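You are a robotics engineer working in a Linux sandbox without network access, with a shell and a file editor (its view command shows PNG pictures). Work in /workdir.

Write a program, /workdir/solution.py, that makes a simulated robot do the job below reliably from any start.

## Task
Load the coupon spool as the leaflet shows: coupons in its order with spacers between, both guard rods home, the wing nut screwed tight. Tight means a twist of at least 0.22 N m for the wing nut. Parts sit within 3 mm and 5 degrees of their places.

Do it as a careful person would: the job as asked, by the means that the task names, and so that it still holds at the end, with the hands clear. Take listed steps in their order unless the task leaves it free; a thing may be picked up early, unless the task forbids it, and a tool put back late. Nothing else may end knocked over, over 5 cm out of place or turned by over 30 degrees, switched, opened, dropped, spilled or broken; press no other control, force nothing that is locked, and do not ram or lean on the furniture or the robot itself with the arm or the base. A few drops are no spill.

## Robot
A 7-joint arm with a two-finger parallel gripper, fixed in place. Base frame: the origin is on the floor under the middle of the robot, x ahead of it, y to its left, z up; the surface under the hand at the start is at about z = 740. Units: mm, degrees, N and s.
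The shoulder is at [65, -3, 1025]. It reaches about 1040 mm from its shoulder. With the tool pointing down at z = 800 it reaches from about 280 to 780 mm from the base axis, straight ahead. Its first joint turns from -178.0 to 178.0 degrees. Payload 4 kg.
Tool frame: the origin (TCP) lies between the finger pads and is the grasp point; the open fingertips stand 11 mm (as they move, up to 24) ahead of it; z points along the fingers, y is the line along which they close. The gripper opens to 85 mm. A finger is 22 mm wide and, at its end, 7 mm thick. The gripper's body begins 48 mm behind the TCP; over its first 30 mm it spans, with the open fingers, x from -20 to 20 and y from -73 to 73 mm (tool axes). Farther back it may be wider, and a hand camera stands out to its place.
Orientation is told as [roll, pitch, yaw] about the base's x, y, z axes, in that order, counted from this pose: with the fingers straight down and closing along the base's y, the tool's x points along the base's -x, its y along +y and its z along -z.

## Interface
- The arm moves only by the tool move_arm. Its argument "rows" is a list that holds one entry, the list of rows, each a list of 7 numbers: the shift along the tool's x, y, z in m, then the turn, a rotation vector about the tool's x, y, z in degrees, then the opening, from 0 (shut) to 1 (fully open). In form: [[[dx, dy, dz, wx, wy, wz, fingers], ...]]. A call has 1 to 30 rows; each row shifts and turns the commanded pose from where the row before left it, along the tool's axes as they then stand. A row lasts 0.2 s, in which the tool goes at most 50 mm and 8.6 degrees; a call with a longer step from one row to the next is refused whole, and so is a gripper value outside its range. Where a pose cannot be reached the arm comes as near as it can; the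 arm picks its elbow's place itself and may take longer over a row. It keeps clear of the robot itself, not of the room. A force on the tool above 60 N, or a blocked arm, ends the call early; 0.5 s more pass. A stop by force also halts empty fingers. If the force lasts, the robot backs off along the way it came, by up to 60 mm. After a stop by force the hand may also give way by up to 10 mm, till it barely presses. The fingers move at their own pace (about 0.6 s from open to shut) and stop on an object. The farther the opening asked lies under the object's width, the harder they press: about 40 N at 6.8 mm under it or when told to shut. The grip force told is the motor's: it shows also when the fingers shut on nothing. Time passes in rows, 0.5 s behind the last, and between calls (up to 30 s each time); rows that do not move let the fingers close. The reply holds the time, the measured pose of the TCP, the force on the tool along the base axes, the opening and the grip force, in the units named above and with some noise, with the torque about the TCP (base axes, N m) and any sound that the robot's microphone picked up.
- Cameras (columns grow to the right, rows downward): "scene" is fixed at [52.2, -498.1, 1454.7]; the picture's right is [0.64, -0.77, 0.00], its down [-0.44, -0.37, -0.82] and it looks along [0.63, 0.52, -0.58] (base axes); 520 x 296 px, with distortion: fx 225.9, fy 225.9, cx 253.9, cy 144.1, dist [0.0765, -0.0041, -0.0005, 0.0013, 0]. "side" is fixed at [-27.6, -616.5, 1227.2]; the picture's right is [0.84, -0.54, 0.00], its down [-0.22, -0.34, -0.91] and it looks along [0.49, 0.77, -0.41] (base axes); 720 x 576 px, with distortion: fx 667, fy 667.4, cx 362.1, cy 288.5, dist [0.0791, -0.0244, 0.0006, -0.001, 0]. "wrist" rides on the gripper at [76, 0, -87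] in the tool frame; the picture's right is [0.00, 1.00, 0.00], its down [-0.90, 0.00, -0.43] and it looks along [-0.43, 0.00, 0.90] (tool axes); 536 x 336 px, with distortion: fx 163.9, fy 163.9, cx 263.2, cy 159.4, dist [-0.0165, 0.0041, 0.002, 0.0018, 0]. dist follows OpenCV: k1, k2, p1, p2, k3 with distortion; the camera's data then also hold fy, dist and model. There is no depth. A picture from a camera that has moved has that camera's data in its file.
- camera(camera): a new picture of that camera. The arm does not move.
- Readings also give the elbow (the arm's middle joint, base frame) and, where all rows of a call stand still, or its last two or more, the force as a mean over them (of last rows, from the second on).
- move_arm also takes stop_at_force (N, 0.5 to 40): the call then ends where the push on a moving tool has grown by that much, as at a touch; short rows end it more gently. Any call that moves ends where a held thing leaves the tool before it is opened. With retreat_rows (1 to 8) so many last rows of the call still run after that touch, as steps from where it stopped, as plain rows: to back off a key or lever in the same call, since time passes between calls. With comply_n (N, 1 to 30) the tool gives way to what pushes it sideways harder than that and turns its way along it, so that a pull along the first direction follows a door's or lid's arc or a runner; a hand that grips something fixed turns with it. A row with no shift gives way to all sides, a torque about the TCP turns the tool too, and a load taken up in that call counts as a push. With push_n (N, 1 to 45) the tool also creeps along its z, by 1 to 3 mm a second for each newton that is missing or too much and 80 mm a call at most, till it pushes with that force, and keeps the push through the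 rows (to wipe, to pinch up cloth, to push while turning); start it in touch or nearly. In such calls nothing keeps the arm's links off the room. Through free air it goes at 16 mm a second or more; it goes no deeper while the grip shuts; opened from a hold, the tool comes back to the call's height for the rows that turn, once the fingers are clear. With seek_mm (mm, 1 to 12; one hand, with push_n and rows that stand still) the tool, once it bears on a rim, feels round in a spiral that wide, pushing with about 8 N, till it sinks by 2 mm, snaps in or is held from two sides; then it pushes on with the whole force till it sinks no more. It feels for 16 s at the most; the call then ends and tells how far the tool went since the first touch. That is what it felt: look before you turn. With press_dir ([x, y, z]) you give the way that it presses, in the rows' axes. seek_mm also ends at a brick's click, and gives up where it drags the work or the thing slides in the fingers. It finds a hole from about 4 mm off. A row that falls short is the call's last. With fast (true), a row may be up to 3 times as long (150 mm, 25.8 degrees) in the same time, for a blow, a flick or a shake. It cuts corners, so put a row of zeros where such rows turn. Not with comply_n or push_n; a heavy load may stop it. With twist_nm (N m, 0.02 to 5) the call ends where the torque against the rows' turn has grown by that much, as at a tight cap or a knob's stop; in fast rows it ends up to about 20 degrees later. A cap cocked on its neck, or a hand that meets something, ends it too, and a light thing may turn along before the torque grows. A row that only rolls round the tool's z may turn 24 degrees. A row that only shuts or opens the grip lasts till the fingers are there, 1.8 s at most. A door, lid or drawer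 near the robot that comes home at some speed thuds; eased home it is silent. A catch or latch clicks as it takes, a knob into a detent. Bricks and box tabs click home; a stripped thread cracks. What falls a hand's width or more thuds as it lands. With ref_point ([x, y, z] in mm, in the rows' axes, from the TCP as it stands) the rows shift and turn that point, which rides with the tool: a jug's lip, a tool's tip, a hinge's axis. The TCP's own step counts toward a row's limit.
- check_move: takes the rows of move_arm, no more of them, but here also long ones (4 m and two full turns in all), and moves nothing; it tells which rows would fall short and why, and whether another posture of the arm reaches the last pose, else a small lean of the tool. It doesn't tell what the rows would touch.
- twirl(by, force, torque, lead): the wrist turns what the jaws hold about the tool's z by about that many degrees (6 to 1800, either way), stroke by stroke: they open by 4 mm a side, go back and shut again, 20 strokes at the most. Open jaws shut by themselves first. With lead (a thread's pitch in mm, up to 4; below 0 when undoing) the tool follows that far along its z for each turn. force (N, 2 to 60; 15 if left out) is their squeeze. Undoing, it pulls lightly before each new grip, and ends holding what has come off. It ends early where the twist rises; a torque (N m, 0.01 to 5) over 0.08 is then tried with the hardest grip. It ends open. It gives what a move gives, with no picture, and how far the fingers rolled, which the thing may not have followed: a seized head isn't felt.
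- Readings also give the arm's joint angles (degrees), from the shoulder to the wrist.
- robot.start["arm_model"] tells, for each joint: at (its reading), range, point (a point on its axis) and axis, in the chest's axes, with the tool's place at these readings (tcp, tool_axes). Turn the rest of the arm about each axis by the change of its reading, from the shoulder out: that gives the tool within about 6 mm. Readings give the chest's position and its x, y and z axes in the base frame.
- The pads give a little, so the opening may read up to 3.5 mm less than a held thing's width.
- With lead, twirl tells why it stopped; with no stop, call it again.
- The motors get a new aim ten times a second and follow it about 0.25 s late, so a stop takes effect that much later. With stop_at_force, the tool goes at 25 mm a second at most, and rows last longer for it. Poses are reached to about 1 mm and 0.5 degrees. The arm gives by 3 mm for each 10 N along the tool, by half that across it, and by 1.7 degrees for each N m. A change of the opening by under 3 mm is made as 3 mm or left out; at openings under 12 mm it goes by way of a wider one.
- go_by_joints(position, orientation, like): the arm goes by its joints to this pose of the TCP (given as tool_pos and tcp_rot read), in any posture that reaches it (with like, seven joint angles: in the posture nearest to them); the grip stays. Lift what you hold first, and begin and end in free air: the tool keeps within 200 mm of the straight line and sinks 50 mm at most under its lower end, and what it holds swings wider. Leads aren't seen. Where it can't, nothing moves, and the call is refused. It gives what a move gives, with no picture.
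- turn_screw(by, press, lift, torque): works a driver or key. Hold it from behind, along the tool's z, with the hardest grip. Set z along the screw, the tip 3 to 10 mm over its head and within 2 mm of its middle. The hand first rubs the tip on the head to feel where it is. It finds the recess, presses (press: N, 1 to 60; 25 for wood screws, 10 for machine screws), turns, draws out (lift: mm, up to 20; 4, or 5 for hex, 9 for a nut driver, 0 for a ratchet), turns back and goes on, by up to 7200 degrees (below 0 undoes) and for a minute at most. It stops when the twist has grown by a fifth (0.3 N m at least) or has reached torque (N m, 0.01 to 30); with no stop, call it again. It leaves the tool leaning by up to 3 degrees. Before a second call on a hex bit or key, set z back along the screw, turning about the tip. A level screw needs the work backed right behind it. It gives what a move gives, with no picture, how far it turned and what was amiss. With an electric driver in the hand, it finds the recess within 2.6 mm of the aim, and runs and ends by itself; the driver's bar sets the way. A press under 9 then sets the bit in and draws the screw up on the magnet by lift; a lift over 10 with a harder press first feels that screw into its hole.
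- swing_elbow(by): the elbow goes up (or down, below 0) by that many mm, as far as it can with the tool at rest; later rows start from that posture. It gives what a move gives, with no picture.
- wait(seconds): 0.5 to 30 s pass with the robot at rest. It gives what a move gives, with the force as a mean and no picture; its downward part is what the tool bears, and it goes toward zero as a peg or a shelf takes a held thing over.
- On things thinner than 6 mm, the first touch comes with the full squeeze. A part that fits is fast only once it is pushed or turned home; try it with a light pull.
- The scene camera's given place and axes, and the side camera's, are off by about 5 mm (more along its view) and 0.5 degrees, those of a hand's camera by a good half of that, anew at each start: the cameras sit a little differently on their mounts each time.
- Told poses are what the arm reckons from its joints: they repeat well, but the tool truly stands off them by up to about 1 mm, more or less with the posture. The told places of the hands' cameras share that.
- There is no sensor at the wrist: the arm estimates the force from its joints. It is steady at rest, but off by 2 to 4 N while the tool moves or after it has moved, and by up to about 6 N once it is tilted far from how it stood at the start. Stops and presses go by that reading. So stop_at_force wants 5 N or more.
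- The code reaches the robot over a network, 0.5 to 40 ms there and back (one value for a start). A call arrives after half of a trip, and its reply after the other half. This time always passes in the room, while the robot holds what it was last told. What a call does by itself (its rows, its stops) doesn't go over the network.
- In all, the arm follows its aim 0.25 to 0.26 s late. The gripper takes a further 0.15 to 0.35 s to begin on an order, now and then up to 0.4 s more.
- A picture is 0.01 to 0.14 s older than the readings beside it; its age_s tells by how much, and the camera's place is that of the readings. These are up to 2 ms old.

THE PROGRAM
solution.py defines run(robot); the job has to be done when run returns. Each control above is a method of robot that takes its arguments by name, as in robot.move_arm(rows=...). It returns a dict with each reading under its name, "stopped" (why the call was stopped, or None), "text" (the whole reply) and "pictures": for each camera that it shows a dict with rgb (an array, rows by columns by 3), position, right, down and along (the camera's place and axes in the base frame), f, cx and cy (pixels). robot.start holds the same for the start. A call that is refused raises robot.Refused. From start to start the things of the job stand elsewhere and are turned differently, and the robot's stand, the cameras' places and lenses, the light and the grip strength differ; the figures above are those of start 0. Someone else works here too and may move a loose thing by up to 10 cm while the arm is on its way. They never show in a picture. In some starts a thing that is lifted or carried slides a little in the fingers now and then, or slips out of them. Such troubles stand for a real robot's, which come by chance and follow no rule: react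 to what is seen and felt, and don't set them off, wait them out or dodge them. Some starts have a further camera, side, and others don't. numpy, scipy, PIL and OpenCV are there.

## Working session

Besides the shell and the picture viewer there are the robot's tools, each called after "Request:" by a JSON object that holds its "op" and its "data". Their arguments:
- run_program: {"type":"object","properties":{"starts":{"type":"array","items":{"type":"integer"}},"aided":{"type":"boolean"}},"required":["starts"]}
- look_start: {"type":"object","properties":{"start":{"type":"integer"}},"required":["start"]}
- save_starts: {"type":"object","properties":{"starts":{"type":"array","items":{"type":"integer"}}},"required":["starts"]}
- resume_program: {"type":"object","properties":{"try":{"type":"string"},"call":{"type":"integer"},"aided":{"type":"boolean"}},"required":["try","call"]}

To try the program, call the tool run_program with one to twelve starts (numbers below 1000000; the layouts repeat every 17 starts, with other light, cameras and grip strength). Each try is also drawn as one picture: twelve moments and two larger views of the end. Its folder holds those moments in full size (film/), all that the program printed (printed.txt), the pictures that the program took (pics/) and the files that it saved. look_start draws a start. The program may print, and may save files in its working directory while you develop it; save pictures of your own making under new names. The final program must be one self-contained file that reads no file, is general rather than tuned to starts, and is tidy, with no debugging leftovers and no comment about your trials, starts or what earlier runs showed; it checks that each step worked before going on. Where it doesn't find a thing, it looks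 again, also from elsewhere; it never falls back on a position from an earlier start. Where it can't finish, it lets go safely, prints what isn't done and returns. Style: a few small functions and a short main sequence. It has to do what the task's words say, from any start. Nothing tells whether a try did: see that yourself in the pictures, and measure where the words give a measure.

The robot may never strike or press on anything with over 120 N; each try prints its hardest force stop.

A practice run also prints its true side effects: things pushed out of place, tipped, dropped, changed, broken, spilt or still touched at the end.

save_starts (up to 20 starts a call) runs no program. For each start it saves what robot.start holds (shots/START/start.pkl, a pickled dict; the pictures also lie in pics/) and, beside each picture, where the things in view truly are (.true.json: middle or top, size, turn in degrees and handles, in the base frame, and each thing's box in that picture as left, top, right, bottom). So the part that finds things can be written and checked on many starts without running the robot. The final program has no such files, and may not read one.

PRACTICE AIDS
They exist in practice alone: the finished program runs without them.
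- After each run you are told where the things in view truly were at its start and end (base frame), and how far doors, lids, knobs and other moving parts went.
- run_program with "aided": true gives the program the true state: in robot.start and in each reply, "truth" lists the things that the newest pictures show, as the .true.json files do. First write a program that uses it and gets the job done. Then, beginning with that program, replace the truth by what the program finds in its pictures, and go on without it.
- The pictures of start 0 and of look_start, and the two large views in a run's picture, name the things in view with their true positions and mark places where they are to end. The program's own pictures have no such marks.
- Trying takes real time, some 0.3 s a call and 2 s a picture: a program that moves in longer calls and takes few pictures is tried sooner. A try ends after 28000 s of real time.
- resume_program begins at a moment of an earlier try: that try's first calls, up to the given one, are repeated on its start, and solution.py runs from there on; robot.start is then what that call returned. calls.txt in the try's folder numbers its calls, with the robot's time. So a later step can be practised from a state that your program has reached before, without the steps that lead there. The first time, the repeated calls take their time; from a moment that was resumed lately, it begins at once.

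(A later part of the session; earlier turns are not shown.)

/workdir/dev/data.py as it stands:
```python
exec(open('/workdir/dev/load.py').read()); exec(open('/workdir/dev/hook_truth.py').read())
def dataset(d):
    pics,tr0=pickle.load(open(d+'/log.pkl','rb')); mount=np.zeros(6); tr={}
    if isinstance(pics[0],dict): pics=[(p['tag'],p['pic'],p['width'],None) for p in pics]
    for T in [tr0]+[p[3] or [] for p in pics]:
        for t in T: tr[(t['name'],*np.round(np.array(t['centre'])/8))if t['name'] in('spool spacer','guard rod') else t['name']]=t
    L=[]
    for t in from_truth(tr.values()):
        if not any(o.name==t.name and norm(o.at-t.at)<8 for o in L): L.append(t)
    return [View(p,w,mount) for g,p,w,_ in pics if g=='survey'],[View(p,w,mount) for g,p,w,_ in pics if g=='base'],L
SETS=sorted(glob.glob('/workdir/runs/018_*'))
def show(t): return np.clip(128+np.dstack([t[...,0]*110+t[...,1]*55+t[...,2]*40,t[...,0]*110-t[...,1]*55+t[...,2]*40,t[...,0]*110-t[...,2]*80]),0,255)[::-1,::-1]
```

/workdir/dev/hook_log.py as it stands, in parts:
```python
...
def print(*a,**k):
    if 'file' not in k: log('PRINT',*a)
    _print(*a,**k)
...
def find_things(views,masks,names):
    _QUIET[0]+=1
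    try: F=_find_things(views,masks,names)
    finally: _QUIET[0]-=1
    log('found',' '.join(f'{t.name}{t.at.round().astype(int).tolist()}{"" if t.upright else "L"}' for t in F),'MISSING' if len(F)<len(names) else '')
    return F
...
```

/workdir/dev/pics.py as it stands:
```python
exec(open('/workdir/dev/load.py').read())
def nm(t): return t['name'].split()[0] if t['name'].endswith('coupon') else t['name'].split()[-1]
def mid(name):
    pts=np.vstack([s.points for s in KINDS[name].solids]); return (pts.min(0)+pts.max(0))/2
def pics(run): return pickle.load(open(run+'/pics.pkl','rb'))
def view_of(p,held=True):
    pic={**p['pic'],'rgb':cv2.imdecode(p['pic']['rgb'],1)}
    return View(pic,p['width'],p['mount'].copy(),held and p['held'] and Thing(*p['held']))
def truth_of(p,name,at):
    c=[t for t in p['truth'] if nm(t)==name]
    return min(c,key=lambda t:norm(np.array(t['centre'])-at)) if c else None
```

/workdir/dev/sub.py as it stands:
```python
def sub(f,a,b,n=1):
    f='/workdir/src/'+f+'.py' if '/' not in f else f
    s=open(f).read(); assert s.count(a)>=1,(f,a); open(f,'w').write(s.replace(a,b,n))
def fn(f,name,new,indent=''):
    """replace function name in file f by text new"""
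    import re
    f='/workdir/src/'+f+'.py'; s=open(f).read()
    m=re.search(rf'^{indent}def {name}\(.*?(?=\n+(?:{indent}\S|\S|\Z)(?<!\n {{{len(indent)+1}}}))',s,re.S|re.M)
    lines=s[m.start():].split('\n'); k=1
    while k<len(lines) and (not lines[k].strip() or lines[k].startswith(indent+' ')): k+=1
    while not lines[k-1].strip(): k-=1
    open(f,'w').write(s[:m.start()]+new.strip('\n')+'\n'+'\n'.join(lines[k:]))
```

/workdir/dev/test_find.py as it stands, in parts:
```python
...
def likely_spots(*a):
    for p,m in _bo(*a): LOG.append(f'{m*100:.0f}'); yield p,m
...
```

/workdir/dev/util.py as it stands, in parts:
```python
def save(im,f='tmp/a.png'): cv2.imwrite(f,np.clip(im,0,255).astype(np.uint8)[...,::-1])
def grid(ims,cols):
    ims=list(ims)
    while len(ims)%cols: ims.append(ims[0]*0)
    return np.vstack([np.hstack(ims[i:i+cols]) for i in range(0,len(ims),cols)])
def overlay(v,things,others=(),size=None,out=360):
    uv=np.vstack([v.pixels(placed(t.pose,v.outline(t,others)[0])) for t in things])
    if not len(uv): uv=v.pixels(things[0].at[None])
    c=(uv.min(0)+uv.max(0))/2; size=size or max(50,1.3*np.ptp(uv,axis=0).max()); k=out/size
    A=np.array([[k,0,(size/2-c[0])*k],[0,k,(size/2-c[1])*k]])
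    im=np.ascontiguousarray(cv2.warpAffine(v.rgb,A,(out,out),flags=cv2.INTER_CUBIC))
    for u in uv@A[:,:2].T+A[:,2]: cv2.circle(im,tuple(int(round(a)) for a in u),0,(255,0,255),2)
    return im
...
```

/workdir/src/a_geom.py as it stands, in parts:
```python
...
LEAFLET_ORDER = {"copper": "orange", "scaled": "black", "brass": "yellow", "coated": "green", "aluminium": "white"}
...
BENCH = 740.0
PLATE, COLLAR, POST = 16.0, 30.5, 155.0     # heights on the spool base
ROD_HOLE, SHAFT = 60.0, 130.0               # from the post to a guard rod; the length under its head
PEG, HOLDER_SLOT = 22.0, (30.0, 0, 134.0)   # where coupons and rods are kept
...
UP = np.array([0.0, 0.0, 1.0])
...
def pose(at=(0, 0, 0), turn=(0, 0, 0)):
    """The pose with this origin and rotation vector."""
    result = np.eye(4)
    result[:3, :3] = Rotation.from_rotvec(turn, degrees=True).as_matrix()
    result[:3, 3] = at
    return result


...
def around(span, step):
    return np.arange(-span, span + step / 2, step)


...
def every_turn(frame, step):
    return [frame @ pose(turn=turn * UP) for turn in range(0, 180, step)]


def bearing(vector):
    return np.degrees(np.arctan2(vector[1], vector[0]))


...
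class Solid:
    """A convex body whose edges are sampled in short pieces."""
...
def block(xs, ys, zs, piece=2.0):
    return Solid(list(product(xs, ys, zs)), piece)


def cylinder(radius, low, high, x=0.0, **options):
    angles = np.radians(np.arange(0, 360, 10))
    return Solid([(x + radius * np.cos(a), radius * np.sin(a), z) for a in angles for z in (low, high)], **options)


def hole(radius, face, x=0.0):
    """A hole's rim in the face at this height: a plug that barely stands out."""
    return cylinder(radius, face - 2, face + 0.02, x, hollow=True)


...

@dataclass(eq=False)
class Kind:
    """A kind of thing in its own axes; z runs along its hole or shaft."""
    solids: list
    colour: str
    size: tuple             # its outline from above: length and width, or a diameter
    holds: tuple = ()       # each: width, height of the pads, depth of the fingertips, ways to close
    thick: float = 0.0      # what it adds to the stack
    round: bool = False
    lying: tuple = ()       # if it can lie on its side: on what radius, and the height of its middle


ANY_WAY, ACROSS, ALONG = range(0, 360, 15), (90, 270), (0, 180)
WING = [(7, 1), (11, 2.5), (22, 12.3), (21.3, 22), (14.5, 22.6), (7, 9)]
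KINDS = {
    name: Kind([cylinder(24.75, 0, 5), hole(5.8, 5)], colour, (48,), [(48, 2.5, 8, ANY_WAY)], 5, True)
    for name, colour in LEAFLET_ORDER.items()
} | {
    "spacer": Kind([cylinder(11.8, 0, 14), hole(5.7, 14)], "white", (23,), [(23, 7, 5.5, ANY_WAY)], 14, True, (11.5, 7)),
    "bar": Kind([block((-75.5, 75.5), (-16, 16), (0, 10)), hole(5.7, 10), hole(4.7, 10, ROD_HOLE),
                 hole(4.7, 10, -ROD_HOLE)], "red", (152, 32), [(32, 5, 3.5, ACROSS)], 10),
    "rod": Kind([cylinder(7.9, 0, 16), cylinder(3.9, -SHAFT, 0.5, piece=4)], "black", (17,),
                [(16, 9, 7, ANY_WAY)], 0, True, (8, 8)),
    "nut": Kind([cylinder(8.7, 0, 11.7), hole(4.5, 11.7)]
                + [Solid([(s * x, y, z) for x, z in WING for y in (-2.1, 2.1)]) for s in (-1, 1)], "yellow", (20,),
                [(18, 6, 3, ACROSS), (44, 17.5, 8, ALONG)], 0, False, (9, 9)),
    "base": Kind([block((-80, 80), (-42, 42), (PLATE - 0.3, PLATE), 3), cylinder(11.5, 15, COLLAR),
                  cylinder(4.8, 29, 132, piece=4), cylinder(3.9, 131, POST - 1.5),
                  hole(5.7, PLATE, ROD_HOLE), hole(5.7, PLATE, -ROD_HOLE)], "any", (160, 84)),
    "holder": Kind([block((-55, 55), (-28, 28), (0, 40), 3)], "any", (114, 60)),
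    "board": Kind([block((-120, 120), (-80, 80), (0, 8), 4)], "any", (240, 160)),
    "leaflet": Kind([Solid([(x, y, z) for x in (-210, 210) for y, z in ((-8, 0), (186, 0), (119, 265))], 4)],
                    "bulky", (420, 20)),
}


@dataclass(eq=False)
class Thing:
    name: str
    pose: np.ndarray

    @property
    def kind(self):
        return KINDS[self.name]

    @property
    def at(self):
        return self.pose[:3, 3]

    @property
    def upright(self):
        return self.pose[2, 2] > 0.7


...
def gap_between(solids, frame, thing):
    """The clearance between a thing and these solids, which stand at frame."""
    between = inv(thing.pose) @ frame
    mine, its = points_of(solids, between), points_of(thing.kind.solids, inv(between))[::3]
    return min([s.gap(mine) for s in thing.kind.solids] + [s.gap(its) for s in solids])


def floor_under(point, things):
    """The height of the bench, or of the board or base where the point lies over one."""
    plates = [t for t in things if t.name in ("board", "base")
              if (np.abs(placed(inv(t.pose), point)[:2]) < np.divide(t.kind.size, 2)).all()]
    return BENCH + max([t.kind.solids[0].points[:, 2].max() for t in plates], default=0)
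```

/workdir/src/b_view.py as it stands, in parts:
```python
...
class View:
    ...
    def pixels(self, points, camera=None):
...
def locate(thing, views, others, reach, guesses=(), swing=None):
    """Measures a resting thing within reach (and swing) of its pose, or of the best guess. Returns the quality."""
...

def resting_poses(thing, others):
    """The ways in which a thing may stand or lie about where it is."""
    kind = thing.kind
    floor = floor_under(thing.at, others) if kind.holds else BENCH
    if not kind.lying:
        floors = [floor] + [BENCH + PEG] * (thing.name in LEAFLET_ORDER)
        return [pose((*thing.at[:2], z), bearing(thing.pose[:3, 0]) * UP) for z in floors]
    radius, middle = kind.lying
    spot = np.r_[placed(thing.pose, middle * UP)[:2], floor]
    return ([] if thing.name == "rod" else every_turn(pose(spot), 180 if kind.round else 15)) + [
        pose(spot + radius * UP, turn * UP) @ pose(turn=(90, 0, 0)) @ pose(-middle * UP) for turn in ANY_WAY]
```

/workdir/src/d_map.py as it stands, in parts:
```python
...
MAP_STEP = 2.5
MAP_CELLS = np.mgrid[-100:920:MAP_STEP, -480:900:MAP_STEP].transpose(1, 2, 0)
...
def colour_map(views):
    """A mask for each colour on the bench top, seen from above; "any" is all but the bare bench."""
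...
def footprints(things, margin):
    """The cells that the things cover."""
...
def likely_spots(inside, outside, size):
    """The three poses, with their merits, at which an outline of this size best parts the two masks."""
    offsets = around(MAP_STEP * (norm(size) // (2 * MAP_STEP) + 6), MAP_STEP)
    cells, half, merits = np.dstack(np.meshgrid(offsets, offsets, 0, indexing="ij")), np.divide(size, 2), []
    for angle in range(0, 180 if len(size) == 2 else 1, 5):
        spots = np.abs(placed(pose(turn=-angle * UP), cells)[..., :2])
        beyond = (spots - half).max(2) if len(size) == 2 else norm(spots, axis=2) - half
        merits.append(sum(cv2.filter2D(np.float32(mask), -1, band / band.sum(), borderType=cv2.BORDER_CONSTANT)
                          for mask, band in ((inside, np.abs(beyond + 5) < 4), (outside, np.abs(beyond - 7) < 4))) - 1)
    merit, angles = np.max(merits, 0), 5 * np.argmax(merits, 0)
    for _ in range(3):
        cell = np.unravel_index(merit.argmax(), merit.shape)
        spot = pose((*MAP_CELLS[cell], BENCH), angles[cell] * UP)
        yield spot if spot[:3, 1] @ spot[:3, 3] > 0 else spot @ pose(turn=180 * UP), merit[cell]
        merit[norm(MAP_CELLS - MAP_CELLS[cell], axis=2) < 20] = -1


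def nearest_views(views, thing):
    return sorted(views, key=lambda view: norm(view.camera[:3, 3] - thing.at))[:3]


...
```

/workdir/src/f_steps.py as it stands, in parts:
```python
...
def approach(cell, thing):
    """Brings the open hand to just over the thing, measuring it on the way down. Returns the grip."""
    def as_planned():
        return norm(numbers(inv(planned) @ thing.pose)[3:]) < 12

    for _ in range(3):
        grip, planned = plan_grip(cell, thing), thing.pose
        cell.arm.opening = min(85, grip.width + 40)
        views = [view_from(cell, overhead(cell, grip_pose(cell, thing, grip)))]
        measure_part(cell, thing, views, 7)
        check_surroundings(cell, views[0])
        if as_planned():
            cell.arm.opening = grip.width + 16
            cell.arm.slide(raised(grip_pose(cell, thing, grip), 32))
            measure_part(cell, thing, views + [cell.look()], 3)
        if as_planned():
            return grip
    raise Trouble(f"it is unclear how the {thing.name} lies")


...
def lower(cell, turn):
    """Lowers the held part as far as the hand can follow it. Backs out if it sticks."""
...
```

View /workdir/start0/pics/000_side.png

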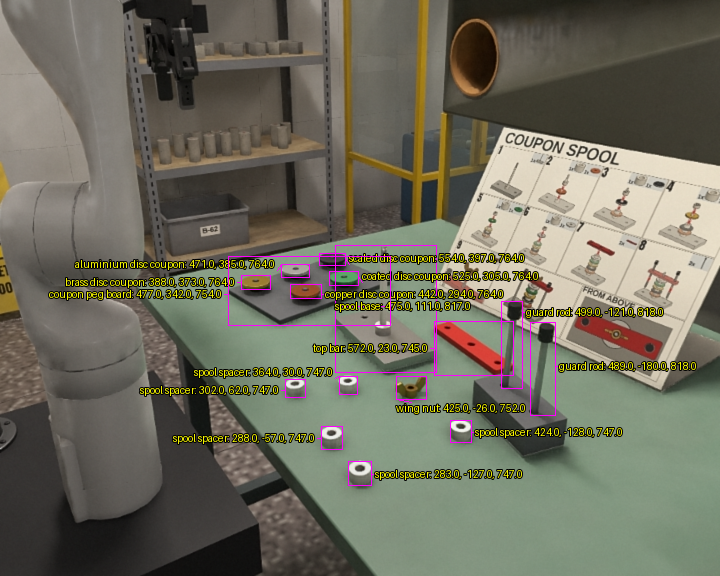

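```bash
cd /workdir && python3 dev/drops.py runs/030_start6*; cat dev/load.py dev/util.py dev/test_find.py; for r in runs/030_start6*; do grep -E 'PRINT' $r/log.txt | tail -9 | cut -c1-150; done
```

```text
030_start61 46:cop h176 b1->d1 z33 t0 @0,1 | 79:spa h211 b50->d2 z24 t0 @43,-23 | 139:sca h176 b0->d1 z52 t0 @1,0 | 179:spa h166 b1->d2 z62 t0 @0,0 | 213:bra h208 b116->d17 z2 t180 @-27,98 | 278:spa h157 b1->d1 z81 t0 @0,1 | 311:coa h208 b29->d131 z2 t0 | 369:spa h210 b96->d1238 z-728 t90
030_start62 40:cop h208 b50->d14 z19 t0 @25,-38 | 152:spa h211 b107->d131 z7 t180 @54,71 | 213:sca h147 b2->d2 z52 t0 @-0,-1 | 252:spa h166 b1->d2 z62 t0 @-0,-1 | 292:bra h156 b0->d1 z71 t0 @-1,0 | 331:spa h176 b1->d2 z81 t0 @-0,-1 | 371:coa h157 b0->d1 z90 t0 @-1,-1 | 405:spa h210 b283->d28 z7 t0 | 464:alu h207 b238->d47 z12 t180 | 521:spa h211 b69->d106 z7 t180 | 581:bar h210 b53->d135 z15 t180
030_start63 70:cop h179 b1->d2 z33 t0 @0,0 | 104:spa h211 b261->d110 z7 t180 | 166:sca h127 b1->d1 z52 t0 @-0,-1 | 205:spa h147 b1->d0 z62 t180 @0,0 | 245:bra h137 b1->d2 z71 t0 @0,0 | 278:spa h211 b120->d84 z7 t0 | 337:coa h198 b25->d133 z2 t0 | 400:spa h167 b1->d1 z100 t0 @0,0 | 434:alu h208 b31->d21 z19 t180 @-44,27
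030_start64 43:cop h179 b1->d2 z33 t0 @-0,0 | 82:spa h187 b2->d2 z43 t0 @-0,0 | 122:sca h132 b1->d1 z52 t0 @-1,-1 | 159:spa h202 b1->d0 z62 t0 @-1,1 | 193:bra h208 b51->d83 z2 t0 @-2,-117 | 249:spa h210 b51->d16 z24 t0 @-26,25 | 304:coa h207 b50->d13 z19 t0 @-42,-34
import glob,pickle,json,sys,time
for f in sorted(glob.glob('/workdir/src/*.py'))+['/workdir/dev/util.py']: exec(compile(open(f).read(),f,'exec'))
def save(im,f='tmp/a.png'): cv2.imwrite(f,np.clip(im,0,255).astype(np.uint8)[...,::-1])
def grid(ims,cols):
    ims=list(ims)
    while len(ims)%cols: ims.append(ims[0]*0)
    return np.vstack([np.hstack(ims[i:i+cols]) for i in range(0,len(ims),cols)])
def overlay(v,things,others=(),size=None,out=360):
    uv=np.vstack([v.pixels(placed(t.pose,v.outline(t,others)[0])) for t in things])
    if not len(uv): uv=v.pixels(things[0].at[None])
    c=(uv.min(0)+uv.max(0))/2; size=size or max(50,1.3*np.ptp(uv,axis=0).max()); k=out/size
    A=np.array([[k,0,(size/2-c[0])*k],[0,k,(size/2-c[1])*k]])
    im=np.ascontiguousarray(cv2.warpAffine(v.rgb,A,(out,out),flags=cv2.INTER_CUBIC))
    for u in uv@A[:,:2].T+A[:,2]: cv2.circle(im,tuple(int(round(a)) for a in u),0,(255,0,255),2)
    return im
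np.set_printoptions(precision=2,suppress=True,linewidth=200)
def loadview(run,n,mount,width=85):
    import json
    import glob
    f=[x for x in sorted(glob.glob(f'{run}/pics/*_wrist.json')) if not x.endswith('/000_wrist.json')][n-1]
    d=json.load(open(f));d['rgb']=cv2.imread(f[:-4]+'png')[...,::-1]
    return View(d,width,mount)
import os; os.environ['OMP_NUM_THREADS']=os.environ['OPENBLAS_NUM_THREADS']='1'
exec(open('dev/data.py').read())
from multiprocessing import Pool
cv2.setNumThreads(1)
_bo=likely_spots;_lo=locate;_f=find_one;LOG=[];OUT=[]
def likely_spots(*a):
    for p,m in _bo(*a): LOG.append(f'{m*100:.0f}'); yield p,m
def locate(t,*a):
    q=_lo(t,*a); LOG.append(f'q{q*100:.0f}'); return q
def find_one(n,*a):
    LOG.clear(); t=_f(n,*a); c=[l for l in L if l.name==n]; e='?' if t else '-'
    if c and t:
        l=min(c,key=lambda l:norm(l.at-t.at)); e=f'{norm(l.at-t.at):.0f}'
        if not t.kind.round and n!='board': e+=f'/{wrap(bearing(l.pose[:3,0])-bearing(t.pose[:3,0]),180):.0f}'
        if l.upright!=t.upright: e+='!'
    if len(LOG)>2 or not t or (c and norm(l.at-t.at)>3) or n in('leaflet','nut','holder') or '!' in e: OUT.append(f'{n[:3]} {",".join(LOG)} e{e}')
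    return t
def one(d):
    global L
    S,B,L=dataset(d); t0=time.time(); V=S+B
    F=find_things(S,colour_map(S),['base','board','leaflet','bar']); F=[t for t in F if t.name!='leaflet']
    fit(F,V,F,spans=(6,4,3,2,1.5,1.5,1.5),calibrate=True); OUT.clear(); t1=time.time()
    F=find_things(S,colour_map(S),['base','board','holder','leaflet','bar']+list(LEAFLET_ORDER)+['spacer']*5+['rod']*2+['nut'])
    return d[-2:]+' '+' | '.join(OUT)+f' {t1-t0:.0f}+{time.time()-t1:.0f}s '
with Pool(2) as p:
    for r in p.map(one,SETS+sorted(glob.glob('runs/006_*'))): print(r)
[311] PRINT Trouble with the coated: staged
[369] PRINT DROP spacer at [488. 278. 950.] from base [ 71. -65.]
[369] PRINT Trouble with the spacer: staged
[397] PRINT Trouble with the spacer: there is no way to grip the spacer
[424] PRINT Trouble with the spacer: there is no way to grip the spacer
[450] PRINT Trouble with the spacer: there is no way to grip the spacer
[477] PRINT Trouble with the spacer: there is no way to grip the spacer
[503] PRINT Trouble with the spacer: there is no way to grip the spacer
[503] PRINT Not done: spacer, aluminium, spacer, bar, rod, rod, nut, tightening; the spacer could not be done.
[521] PRINT Trouble with the spacer: staged
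[581] PRINT DROP bar at [344. 330. 950.] from base [-40. -35.]
[581] PRINT Trouble with the bar: staged
[613] PRINT Trouble with the bar: the fingers met something beside the bar
[648] PRINT Trouble with the bar: the fingers met something beside the bar
[680] PRINT Trouble with the bar: the fingers met something beside the bar
[715] PRINT Trouble with the bar: the fingers met something beside the bar
[748] PRINT Trouble with the bar: the fingers met something beside the bar
[748] PRINT Not done: bar, rod, rod, nut, tightening; the bar could not be done.
[400] PRINT Trouble with the spacer: staged
[434] PRINT DROP aluminium at [400. 550. 948.] from base [-31.   4.]
[434] PRINT Trouble with the aluminium: staged
[460] PRINT Trouble with the aluminium: the aluminium was not found
[487] PRINT Trouble with the aluminium: the aluminium was not found
[513] PRINT Trouble with the aluminium: the aluminium was not found
[539] PRINT Trouble with the aluminium: the aluminium was not found
[565] PRINT Trouble with the aluminium: the aluminium was not found
[565] PRINT Not done: aluminium, spacer, bar, rod, rod, nut, tightening; the aluminium could not be done.
[249] PRINT Trouble with the spacer: staged
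[304] PRINT DROP coated at [573. -39. 947.] from base [50. -0.]
[304] PRINT Trouble with the coated: staged
[331] PRINT Trouble with the coated: the coated was not found
[357] PRINT Trouble with the coated: the coated was not found
[384] PRINT Trouble with the coated: the coated was not found
[410] PRINT Trouble with the coated: the coated was not found
[437] PRINT Trouble with the coated: the coated was not found
[437] PRINT Not done: coated, spacer, aluminium, spacer, bar, rod, rod, nut, tightening; the coated could not be done.
```

```bash
cd /workdir && cat > dev/t1.py <<'E'
exec(open('dev/pics.py').read())
cases=[('030_start61',79),('030_start62',40),('030_start63',434),('030_start64',304),('030_start62',581)]
ims=[]
COL={'bench':(90,130,100),'grey':(128,128,128),'white':(255,255,255),'black':(0,0,0),'red':(255,0,0),'orange':(255,128,0),'yellow':(255,255,0),'green':(0,255,0)}
for run,c in cases:
    P=[p for p in pics('runs/'+run) if p['call']>c][:11]
    V=[view_of(p) for p in P]
    M=colour_map(V[:9])
    b=[t for t in P[-1]['truth'] if nm(t)=='base'][0]
    im=np.zeros(MAP_CELLS.shape[:2]+(3,))
    for k,v in COL.items(): im[M[k]]=v
    i,j=((np.array(b['centre'][:2])-MAP_CELLS[0,0])/MAP_STEP).astype(int)
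    ims.append(cv2.resize(im[i-60:i+60,j-60:j+60][::-1,::-1],(300,300),interpolation=cv2.INTER_NEAREST))
    v=V[9]; u=v.pixels(np.array([b['centre'][:2]+[756]]))[0]
    ims.append(cv2.resize(cv2.getRectSubPix(v.rgb,(200,200),tuple(map(float,u))),(300,300),interpolation=cv2.INTER_CUBIC))
save(grid(ims[0::2]+ims[1::2],5))
E
python3 dev/t1.py
```

```text
(no output)
```

View /workdir/tmp/a.png

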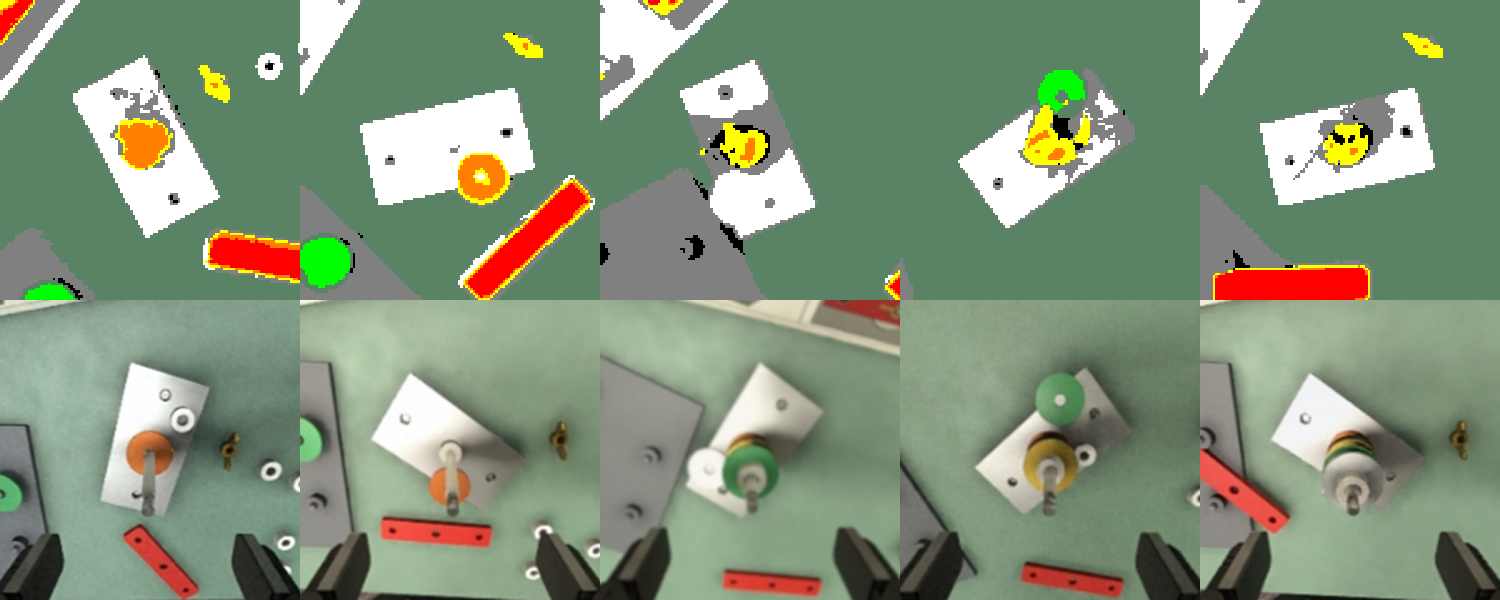

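```bash
cd /workdir && grep -E 'found|PRINT' runs/030_start61/log.txt | tail -12 | cut -c1-330; python3 - <<'E'
exec(open('dev/pics.py').read())
P=pics('runs/030_start61')
S={}
for p in [p for p in P if p['call']>369][:11]:
    for t in p['truth']: S[(nm(t),)+tuple(t['centre'])]=t['tilt']
for k,v in S.items(): print(k,v)
E
```

```text
[369] PRINT Trouble with the spacer: staged
[392] found base[418, 343, 740] board[197, 440, 740] holder[647, 192, 740] leaflet[426, 538, 740] spacer[157, 473, 760]L aluminium[168, 472, 762] bar[302, 205, 740] nut[473, 291, 749]L rod[645, 220, 874] rod[653, 162, 874] MISSING
[397] PRINT Trouble with the spacer: there is no way to grip the spacer
[419] found base[418, 343, 740] board[197, 440, 740] holder[646, 193, 740] leaflet[425, 540, 740] spacer[174, 482, 760]L aluminium[168, 472, 762] bar[302, 205, 740] nut[473, 291, 749]L rod[645, 221, 874] rod[653, 161, 874] MISSING
[424] PRINT Trouble with the spacer: there is no way to grip the spacer
[445] found base[418, 343, 740] board[197, 440, 740] holder[647, 193, 740] leaflet[428, 539, 740] spacer[157, 473, 760]L aluminium[168, 472, 762] spacer[264, 699, 752]L bar[302, 205, 740] nut[474, 291, 749]L rod[645, 221, 874] rod[653, 162, 874] 
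[450] PRINT Trouble with the spacer: there is no way to grip the spacer
[472] found base[418, 343, 740] board[197, 440, 740] holder[647, 192, 740] leaflet[425, 539, 740] spacer[157, 473, 760]L aluminium[168, 472, 762] bar[302, 205, 740] nut[474, 291, 749]L rod[645, 221, 874] rod[652, 162, 874] MISSING
[477] PRINT Trouble with the spacer: there is no way to grip the spacer
[498] found base[418, 343, 740] board[197, 440, 740] holder[647, 193, 740] leaflet[426, 538, 740] spacer[176, 479, 760]L aluminium[168, 472, 762] spacer[771, 479, 751]L bar[302, 205, 740] nut[477, 289, 749]L rod[645, 221, 874] rod[653, 162, 874] 
[503] PRINT Trouble with the spacer: there is no way to grip the spacer
[503] PRINT Not done: spacer, aluminium, spacer, bar, rod, rod, nut, tightening; the spacer could not be done.
('base', 417.0, 342.0, 817.0) 0
('copper', 417.0, 343.0, 773.0) 0
('spacer', 466.0, 342.0, 764.0) 0
('scaled', 418.0, 343.0, 792.0) 0
('spacer', 417.0, 342.0, 802.0) 0
('brass', 418.0, 343.0, 811.0) 180
('spacer', 417.0, 342.0, 783.0) 0
('coated', 418.0, 343.0, 830.0) 0
('spacer', 1135.0, -777.0, 12.0) 90
('aluminium', 169.0, 472.0, 764.0) 0
('spacer', 417.0, 343.0, 821.0) 0
('bar', 302.0, 205.0, 745.0) 0
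('rod', 643.0, 221.0, 818.0) 1
('rod', 651.0, 161.0, 818.0) 1
('nut', 477.0, 302.0, 748.0) 119
('board', 197.0, 440.0, 754.0) 0
('holder', 646.0, 192.0, 760.0) 0
('plug', 641.0, -170.0, 746.0) 90
('plug', 721.0, -81.0, 746.0) 90
('leaflet', 480.0, 605.0, 873.0) 0
```

```bash
cd /workdir && cp -r src src_ctx4 && cat > dev/t2.py <<'E'
exec(open('dev/pics.py').read())
ims=[]
COL={'bench':(90,130,100),'grey':(128,128,128),'white':(255,255,255),'black':(0,0,0),'red':(255,0,0),'orange':(255,128,0),'yellow':(255,255,0),'green':(0,255,0)}
for run in ['030_start61','028_start57','028_start55']:
    P=pics('runs/'+run)
    V=[view_of({**p,'mount':P[13]['mount'],'width':85}) for p in P[:9]]
    M=colour_map(V)
    F=find_things(V,M,['base','board','holder'])
    inside=M['bulky']&~footprints([t for t in F if t.name!='board'],8)
    for spot,merit in likely_spots(inside,M['bench'],KINDS['leaflet'].size):
        t=Thing('leaflet',spot); q=locate(t,nearest_views(V,t),F,9,resting_poses(t,F)); print(run,spot[:2,3],round(bearing(spot[:3,0])),round(merit,2),round(q,2))
    im=np.zeros(MAP_CELLS.shape[:2]+(3,))+(0,0,90)
    for k,v in COL.items(): im[M[k]]=v
    im[M['bulky']]=im[M['bulky']]*.6+(100,0,100)
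    ims.append(im[::-1,::-1])
save(grid(ims,3))
E
python3 dev/t2.py; grep -m2 found runs/028_start57/log.txt runs/030_start61/log.txt | cut -c1-400
```

```text
030_start61 [417.5 537.5] -40 0.4 0.64
030_start61 [400.  552.5] -40 0.39 0.6
030_start61 [382.5 565. ] -40 0.37 0.58
028_start57 [617.5  25. ] -85 0.5 0.27
028_start57 [620.   5.] -85 0.48 0.3
028_start57 [617.5  45. ] -85 0.46 0.34
028_start55 [627.5 590. ] -45 0.49 0.85
028_start55 [642.5 575. ] -45 0.46 0.69
028_start55 [612.5 605. ] -45 0.45 0.68
runs/028_start57/log.txt:[22] found base[450, 173, 740] board[509, 383, 740] leaflet[622, 25, 740] bar[397, 22, 740] 
runs/028_start57/log.txt:[30] found base[452, 174, 740] board[511, 383, 740] holder[468, -166, 740] copper[470, 339, 762] spacer[319, -101, 740] spacer[422, -59, 740] brass[426, 424, 762] spacer[375, -87, 740] coated[554, 341, 762] spacer[271, -118, 740] aluminium[510, 426, 762] spacer[302, -50, 740] bar[399, 20, 740] nut[558, -4, 740] scaled[594, 428, 762] rod[481, -141, 874] rod[459, -197, 874] 
runs/030_start61/log.txt:[23] found base[415, 344, 740] board[194, 440, 740] leaflet[423, 538, 740] bar[300, 207, 740] 
runs/030_start61/log.txt:[31] found base[418, 343, 740] board[197, 440, 740] holder[646, 193, 740] leaflet[425, 538, 740] copper[195, 380, 762] spacer[382, 118, 740] spacer[498, 219, 740] brass[106, 416, 762] spacer[452, 116, 740] coated[257, 436, 762] spacer[419, 74, 740] aluminium[168, 472, 762] spacer[517, 178, 740] bar[302, 205, 740] nut[480, 274, 740] scaled[230, 529, 762] rod[645, 221, 874] 
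```

View /workdir/tmp/a.png

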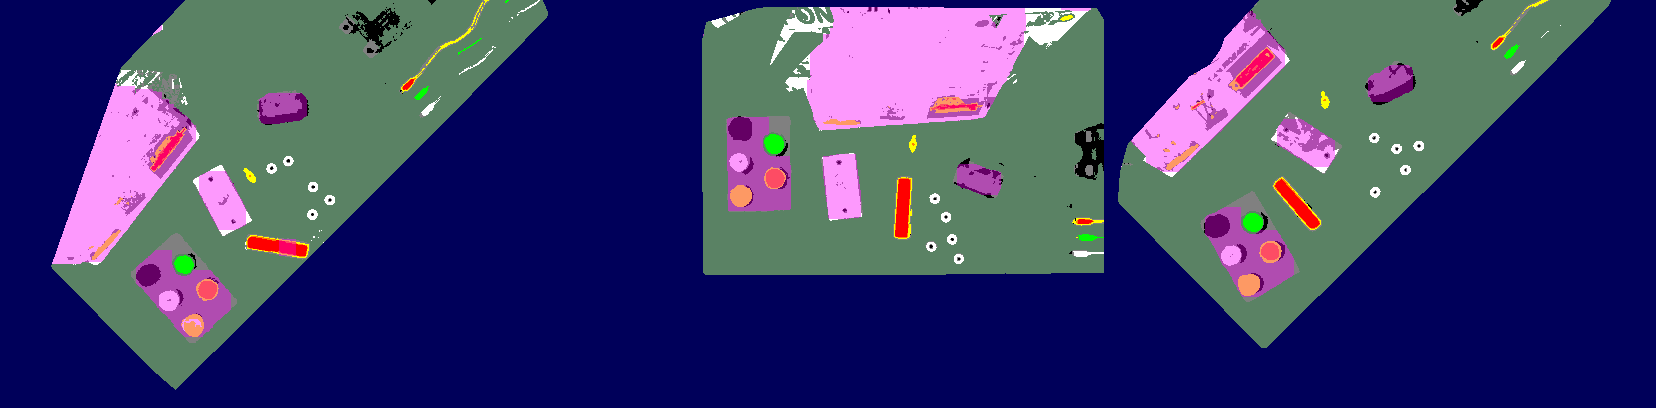

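```bash
cd /workdir && grep -m2 found runs/030_start61/log.txt | cut -c380-; cat > dev/t2.py <<'E'
exec(open('dev/pics.py').read())
ims=[]
run='028_start57'
P=pics('runs/'+run)
V=[view_of({**p,'mount':P[13]['mount'],'width':85}) for p in P[:9]]
print([t for p in P[:9] for t in p['truth'] if nm(t)=='leaflet'][0])
t=Thing('leaflet',pose((617.5,25,740),-85*UP)); print(locate(t,nearest_views(V,t),[],9,resting_poses(t,[])),t.at,bearing(t.pose[:3,0]))
ims=[overlay(v,[t],[],size=420,out=420) for v in nearest_views(V,t)]
run='030_start61'
P=pics('runs/'+run)
V=[view_of({**p,'mount':P[13]['mount'],'width':85}) for p in P[:9]]
F=find_things(V,colour_map(V),['holder'])
for side in(-1,1):
    rod=Thing('rod',F[0].pose@pose(np.multiply(HOLDER_SLOT,(side,1,1)))); a=rod.at.copy(); print(locate(rod,nearest_views(V,rod),F,6),a,rod.at)
    ims+=[overlay(v,[rod],F,size=140,out=420) for v in nearest_views(V,rod)]
save(cv2.resize(grid(ims,3),None,fx=.7,fy=.7))
E
python3 dev/t2.py
```

```text
653, 162, 874] 
{'name': 'leaflet', 'centre': [708.0, 29.0, 873.0], 'size': [420.0, 193.0, 265.0], 'yaw': -86.0, 'tilt': 0, 'foot_top_z': [740.0, 1005.0]}
0.27276276593841775 [624.83  22.79 740.  ] -85.94191015602424
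0.945049164759058 [642.3  222.31 874.  ] [644.52 221.06 874.  ]
0.9160042529148043 [650.46 162.87 874.  ] [652.75 161.75 874.  ]
```

View /workdir/tmp/a.png

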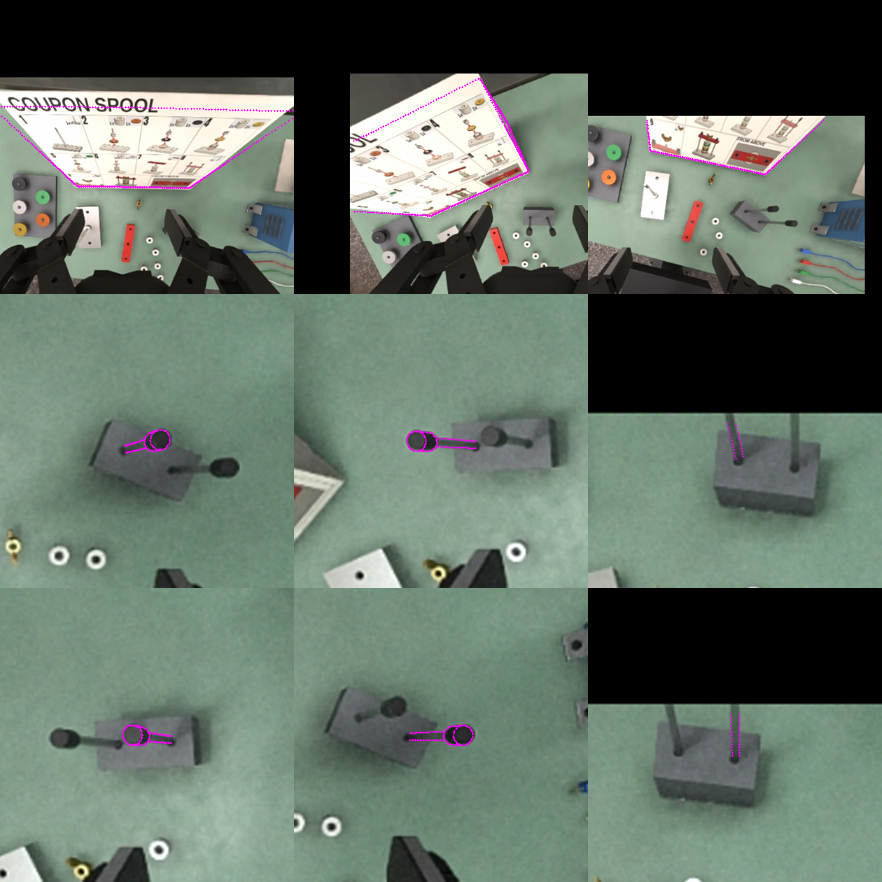

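```bash
cd /workdir && cat > tmp/ed.py <<'E'
exec(open('dev/sub.py').read())
# ---- kinds
s=open('src/a_geom.py').read()
a=s.index('@dataclass(eq=False)\nclass Kind:'); b=s.index('@dataclass(eq=False)\nclass Thing:')
s=s[:a]+'''@dataclass(eq=False)
class Kind:
    """A kind of thing in its own axes; z runs along its hole or shaft."""
    solids: list
    colour: str
    size: tuple             # its outline from above: length and width, or a diameter
    holds: tuple = ()       # where it can be gripped, the best place first
    thick: float = 0.0      # what it adds to the stack
    round: bool = False
    lying: tuple = ()       # if it can lie on its side: the radius that it rests on, and the tilts of its axis


# The pads meet the part at frame and close along one of the ways (angles about its z); the tips reach depth lower.
Hold = namedtuple("Hold", "width frame depth ways")
ANY_WAY, ACROSS, ALONG = range(0, 360, 15), (90, 270), (0, 180)
WING = [(7, 1), (11, 2.5), (22, 12.3), (21.3, 22), (14.5, 22.6), (7, 9)]
PEGS = [(-42, -43), (42, -43), (-84, 43), (0, 43), (84, 43)]
KINDS = {
    name: Kind([cylinder(24.75, 0, 5), hole(5.8, 5)], colour, (48,), [Hold(48, pose(2.5 * UP), 8, ANY_WAY)], 5, True)
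    for name, colour in LEAFLET_ORDER.items()
} | {
    "spacer": Kind([cylinder(11.8, 0, 14), hole(5.7, 14)], "white", (23,),
                   [Hold(23, pose(7 * UP), 5.5, ANY_WAY), Hold(14, pose(7 * UP, (0, 90, 0)), 5.5, ALONG)],
                   14, True, (11.5, [90])),
    "bar": Kind([block((-75.5, 75.5), (-16, 16), (0, 10)), hole(5.7, 10), hole(4.7, 10, ROD_HOLE),
                 hole(4.7, 10, -ROD_HOLE)], "red", (152, 32),
                [Hold(32, pose((x, 0, 5)), 3.5, ACROSS) for x in (0, -20, 20, -40, 40, -60, 60)], 10),
    "rod": Kind([cylinder(7.9, 0, 16), cylinder(3.9, -SHAFT, 0.5, piece=4)], "black", (17,),
                [Hold(16, pose(9 * UP), 7, ANY_WAY)] + [Hold(7.5, pose(-z * UP), 4, ANY_WAY) for z in (25, 50, 75, 100)],
                0, True, (8, [88, 81, 100])),
    "nut": Kind([cylinder(8.7, 0, 11.7), hole(4.5, 11.7)]
                + [Solid([(s * x, y, z) for x, z in WING for y in (-2.1, 2.1)]) for s in (-1, 1)], "yellow", (20,),
                [Hold(18, pose(6 * UP), 3, ACROSS), Hold(44, pose(17.5 * UP), 8, ALONG)], 0, False, (9, [90, 120])),
    "base": Kind([block((-80, 80), (-42, 42), (PLATE - 0.3, PLATE), 3), cylinder(11.5, 15, COLLAR),
                  cylinder(4.8, 29, 132, piece=4), cylinder(3.9, 131, POST - 1.5),
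                  hole(5.7, PLATE, ROD_HOLE), hole(5.7, PLATE, -ROD_HOLE)], "any", (160, 84)),
    "holder": Kind([block((-55, 55), (-28, 28), (0, 40), 3)], "any", (114, 60)),
    "board": Kind([block((-120, 120), (-80, 80), (0, 8), 4)]
                  + [cylinder(radius, 8, top, *peg, piece=8) for peg in PEGS for radius, top in ((11, PEG), (4, 28))],
                  "any", (240, 160)),
    "leaflet": Kind([Solid([(x, y, z) for x in (-210, 210) for y, z in ((-8, 0), (186, 0), (119, 265))], 4)],
                    "bulky", (420, 20)),
}


'''+s[b:]
s=s.replace('''def cylinder(radius, low, high, x=0.0, **options):
    angles = np.radians(np.arange(0, 360, 10))
    return Solid([(x + radius * np.cos(a), radius * np.sin(a), z) for a in angles for z in (low, high)], **options)''','''def cylinder(radius, low, high, x=0.0, y=0.0, **options):
    angles = np.radians(np.arange(0, 360, 10))
    return Solid([(x + radius * np.cos(a), y + radius * np.sin(a), z) for a in angles for z in (low, high)], **options)''')
s=s.replace('''    @property
    def upright(self):''','''    @property
    def middle(self):
        return (self.pose @ self.kind.holds[0].frame)[:3, 3] if self.kind.holds else self.at

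    @property
    def upright(self):''')
open('src/a_geom.py','w').write(s)

fn('b_view','resting_poses','''
def resting_poses(thing, others):
    """The ways in which a thing may stand or lie about where it is."""
    kind = thing.kind
    spot = np.r_[thing.middle[:2], floor_under(thing.middle, others) if kind.holds else BENCH]
    if not kind.lying:
        floors = [spot[2]] + [BENCH + PEG] * (thing.name in LEAFLET_ORDER)
        return [pose((*spot[:2], z), bearing(thing.pose[:3, 0]) * UP) for z in floors]
    radius, tilts = kind.lying
    return ([] if thing.name == "rod" else every_turn(pose(spot), 180 if kind.round else 15)) + [
        pose(spot + radius * UP, turn * UP) @ pose(turn=(tilt, 0, 0)) @ inv(kind.holds[0].frame)
        for turn in ANY_WAY for tilt in tilts]
''')

sub('d_map','"""The three poses, with','"""The five poses, with')
sub('d_map','for _ in range(3):\n        cell = np','for _ in range(5):\n        cell = np')
fn('d_map','find_one','''
def candidates(kind, masks, found):
    """Where to look for a thing: where its colour shows, and all over the base's plate if that is of its colour."""
    bases = [t for t in found if t.name == "base"]
    taken = [t for t in found if t.name != "board" and t.at[2] < BENCH + COLLAR - 2]
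    plate = footprints(bases, 4) & masks["white"]
    inside = masks[kind.colour] & ~footprints([t for t in taken if kind.colour in ("white", "any") or t not in bases], 8)
    outside = ~masks[kind.colour] if kind.size == (48,) else masks["bench"] | (masks["grey"] | plate) & bool(kind.holds)
    yield from likely_spots(inside, outside, kind.size)
    for base, x, y in product(bases if kind.colour == "white" else [], around(72, 18), around(36, 18)):
        yield base.pose @ pose((x, y, 0)), 0.2


def find_one(name, views, masks, found):
    """The likeliest thing of this name that is not among those found, or None."""
    for holder, side in product([t for t in found if t.name == "holder" and name == "rod"], (-1, 1)):
        rod = Thing(name, holder.pose @ pose(np.multiply(HOLDER_SLOT, (side, 1, 1))))
        if all(norm(t.at - rod.at) > 20 for t in found) and locate(rod, nearest_views(views, rod), found, 6) > 0.5:
            return rod
    kind = KINDS[name]
    best, least = None, 0.8 if kind.holds else 0.6
    for spot, merit in candidates(kind, masks, found):
        thing = Thing(name, spot)
        score = merit > 0.15 and merit + locate(thing, nearest_views(views, thing), found, 9, resting_poses(thing, found))
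        if score > least and all(gap_between(kind.solids, thing.pose, t) > -3.5 for t in found if kind.holds):
            best, least = thing, score
        if least > 1.2:
            break
    return best
''')
fn('d_map','find_things','''
def find_things(views, masks, names, known=()):
    """Small things are looked for after large ones, and black ones last, when the shadows are accounted for."""
    found = list(known)
    for name in sorted(names, key=lambda name: (KINDS[name].colour == "black", name == "spacer")):
        found += filter(None, [find_one(name, views, masks, found)])
    return found[len(known):]
''')
E
python3 tmp/ed.py && cat dev/data.py && cat > dev/t3.py <<'E'
exec(open('dev/pics.py').read())
_lo=locate
def locate(t,*a):
    q=_lo(t,*a); L.append((round(q,2),t.at.round().tolist(),t.upright)); return q
cases=[('030_start61',79,'spacer'),('030_start62',40,'copper'),('030_start63',434,'aluminium'),('030_start64',304,'coated'),('030_start64',304,'spacer'),('030_start62',581,'bar'),('030_start61',369,'spacer')]
for run,c,name in cases:
    L=[]
    P=[p for p in pics('runs/'+run) if p['call']>c][:11]
    V=[view_of(p) for p in P]; M=colour_map(V[:9])
    K=[Thing(*t) for t in P[-1]['things']]
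    b=[t for t in K if t.name=='base'][0]
    K=[t for t in K if not(t.name==name and t.at[2]<768 and (name!='spacer' or norm(t.at-b.at)<90 or not t.upright))]
    L=[]; t0=time.time(); t=find_one(name,V,M,K)
    tr=truth_of(P[-1],name,t.middle) if t else None
    print(run,c,name,t and t.middle.round(1),tr and tr['centre'],f'{time.time()-t0:.0f}s',len(L),sorted(L)[::-1][:6])
E
python3 dev/t3.py
```

```text
exec(open('/workdir/dev/load.py').read()); exec(open('/workdir/dev/hook_truth.py').read())
def dataset(d):
    pics,tr0=pickle.load(open(d+'/log.pkl','rb')); mount=np.zeros(6); tr={}
    if isinstance(pics[0],dict): pics=[(p['tag'],p['pic'],p['width'],None) for p in pics]
    for T in [tr0]+[p[3] or [] for p in pics]:
        for t in T: tr[(t['name'],*np.round(np.array(t['centre'])/8))if t['name'] in('spool spacer','guard rod') else t['name']]=t
    L=[]
    for t in from_truth(tr.values()):
        if not any(o.name==t.name and norm(o.at-t.at)<8 for o in L): L.append(t)
    return [View(p,w,mount) for g,p,w,_ in pics if g=='survey'],[View(p,w,mount) for g,p,w,_ in pics if g=='base'],L
SETS=sorted(glob.glob('/workdir/runs/018_*'))
def show(t): return np.clip(128+np.dstack([t[...,0]*110+t[...,1]*55+t[...,2]*40,t[...,0]*110-t[...,1]*55+t[...,2]*40,t[...,0]*110-t[...,2]*80]),0,255)[::-1,::-1]
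030_start61 79 spacer [466.  342.1 763. ] [466.0, 342.0, 764.0] 24s 50 [(np.float64(0.99), [466.0, 342.0, 756.0], np.True_), (np.float64(0.99), [466.0, 342.0, 756.0], np.True_), (np.float64(0.89), [417.0, 333.0, 767.0], np.False_), (np.float64(0.83), [419.0, 333.0, 767.0], np.False_), (np.float64(0.57), [457.0, 338.0, 767.0], np.False_), (np.float64(0.57), [408.0, 340.0, 768.0], np.False_)]
030_start62 40 copper [354.6 332.4 764.5] [353.0, 331.0, 759.0] 0s 1 [(np.float64(0.72), [355.0, 332.0, 762.0], np.True_)]
030_start63 434 aluminium [379.2 555.2 764.5] [380.0, 555.0, 759.0] 7s 47 [(np.float64(0.68), [379.0, 555.0, 762.0], np.True_), (np.float64(0.55), [380.0, 555.0, 762.0], np.True_), (np.float64(0.54), [380.0, 555.0, 762.0], np.True_), (np.float64(0.41), [428.0, 564.0, 762.0], np.True_), (np.float64(0.38), [428.0, 564.0, 762.0], np.True_), (np.float64(0.35), [386.0, 508.0, 756.0], np.True_)]
030_start64 304 coated [574.8 -52.4 764.5] [575.0, -52.0, 759.0] 0s 1 [(np.float64(0.76), [575.0, -52.0, 762.0], np.True_)]
030_start64 304 spacer [515.5 -72.4 767.4] [518.0, -74.0, 764.0] 23s 50 [(np.float64(0.71), [512.0, -66.0, 767.0], np.False_), (np.float64(0.69), [512.0, -66.0, 767.0], np.False_), (np.float64(0.61), [515.0, -73.0, 767.0], np.False_), (np.float64(0.6), [514.0, -73.0, 767.0], np.False_), (np.float64(0.59), [498.0, -62.0, 768.0], np.False_), (np.float64(0.52), [549.0, -27.0, 767.0], np.False_)]
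030_start62 581 bar [244.6 421.4 753. ] [244.0, 421.0, 755.0] 1s 1 [(np.float64(0.85), [245.0, 421.0, 748.0], np.True_)]
030_start61 369 spacer [466.1 342.1 763. ] [466.0, 342.0, 764.0] 24s 50 [(np.float64(1.0), [466.0, 342.0, 756.0], np.True_), (np.float64(0.99), [466.0, 342.0, 756.0], np.True_), (np.float64(0.65), [459.0, 336.0, 767.0], np.False_), (np.float64(0.55), [468.0, 335.0, 767.0], np.False_), (np.float64(0.54), [446.0, 327.0, 767.0], np.False_), (np.float64(0.53), [395.0, 377.0, 768.0], np.False_)]
```

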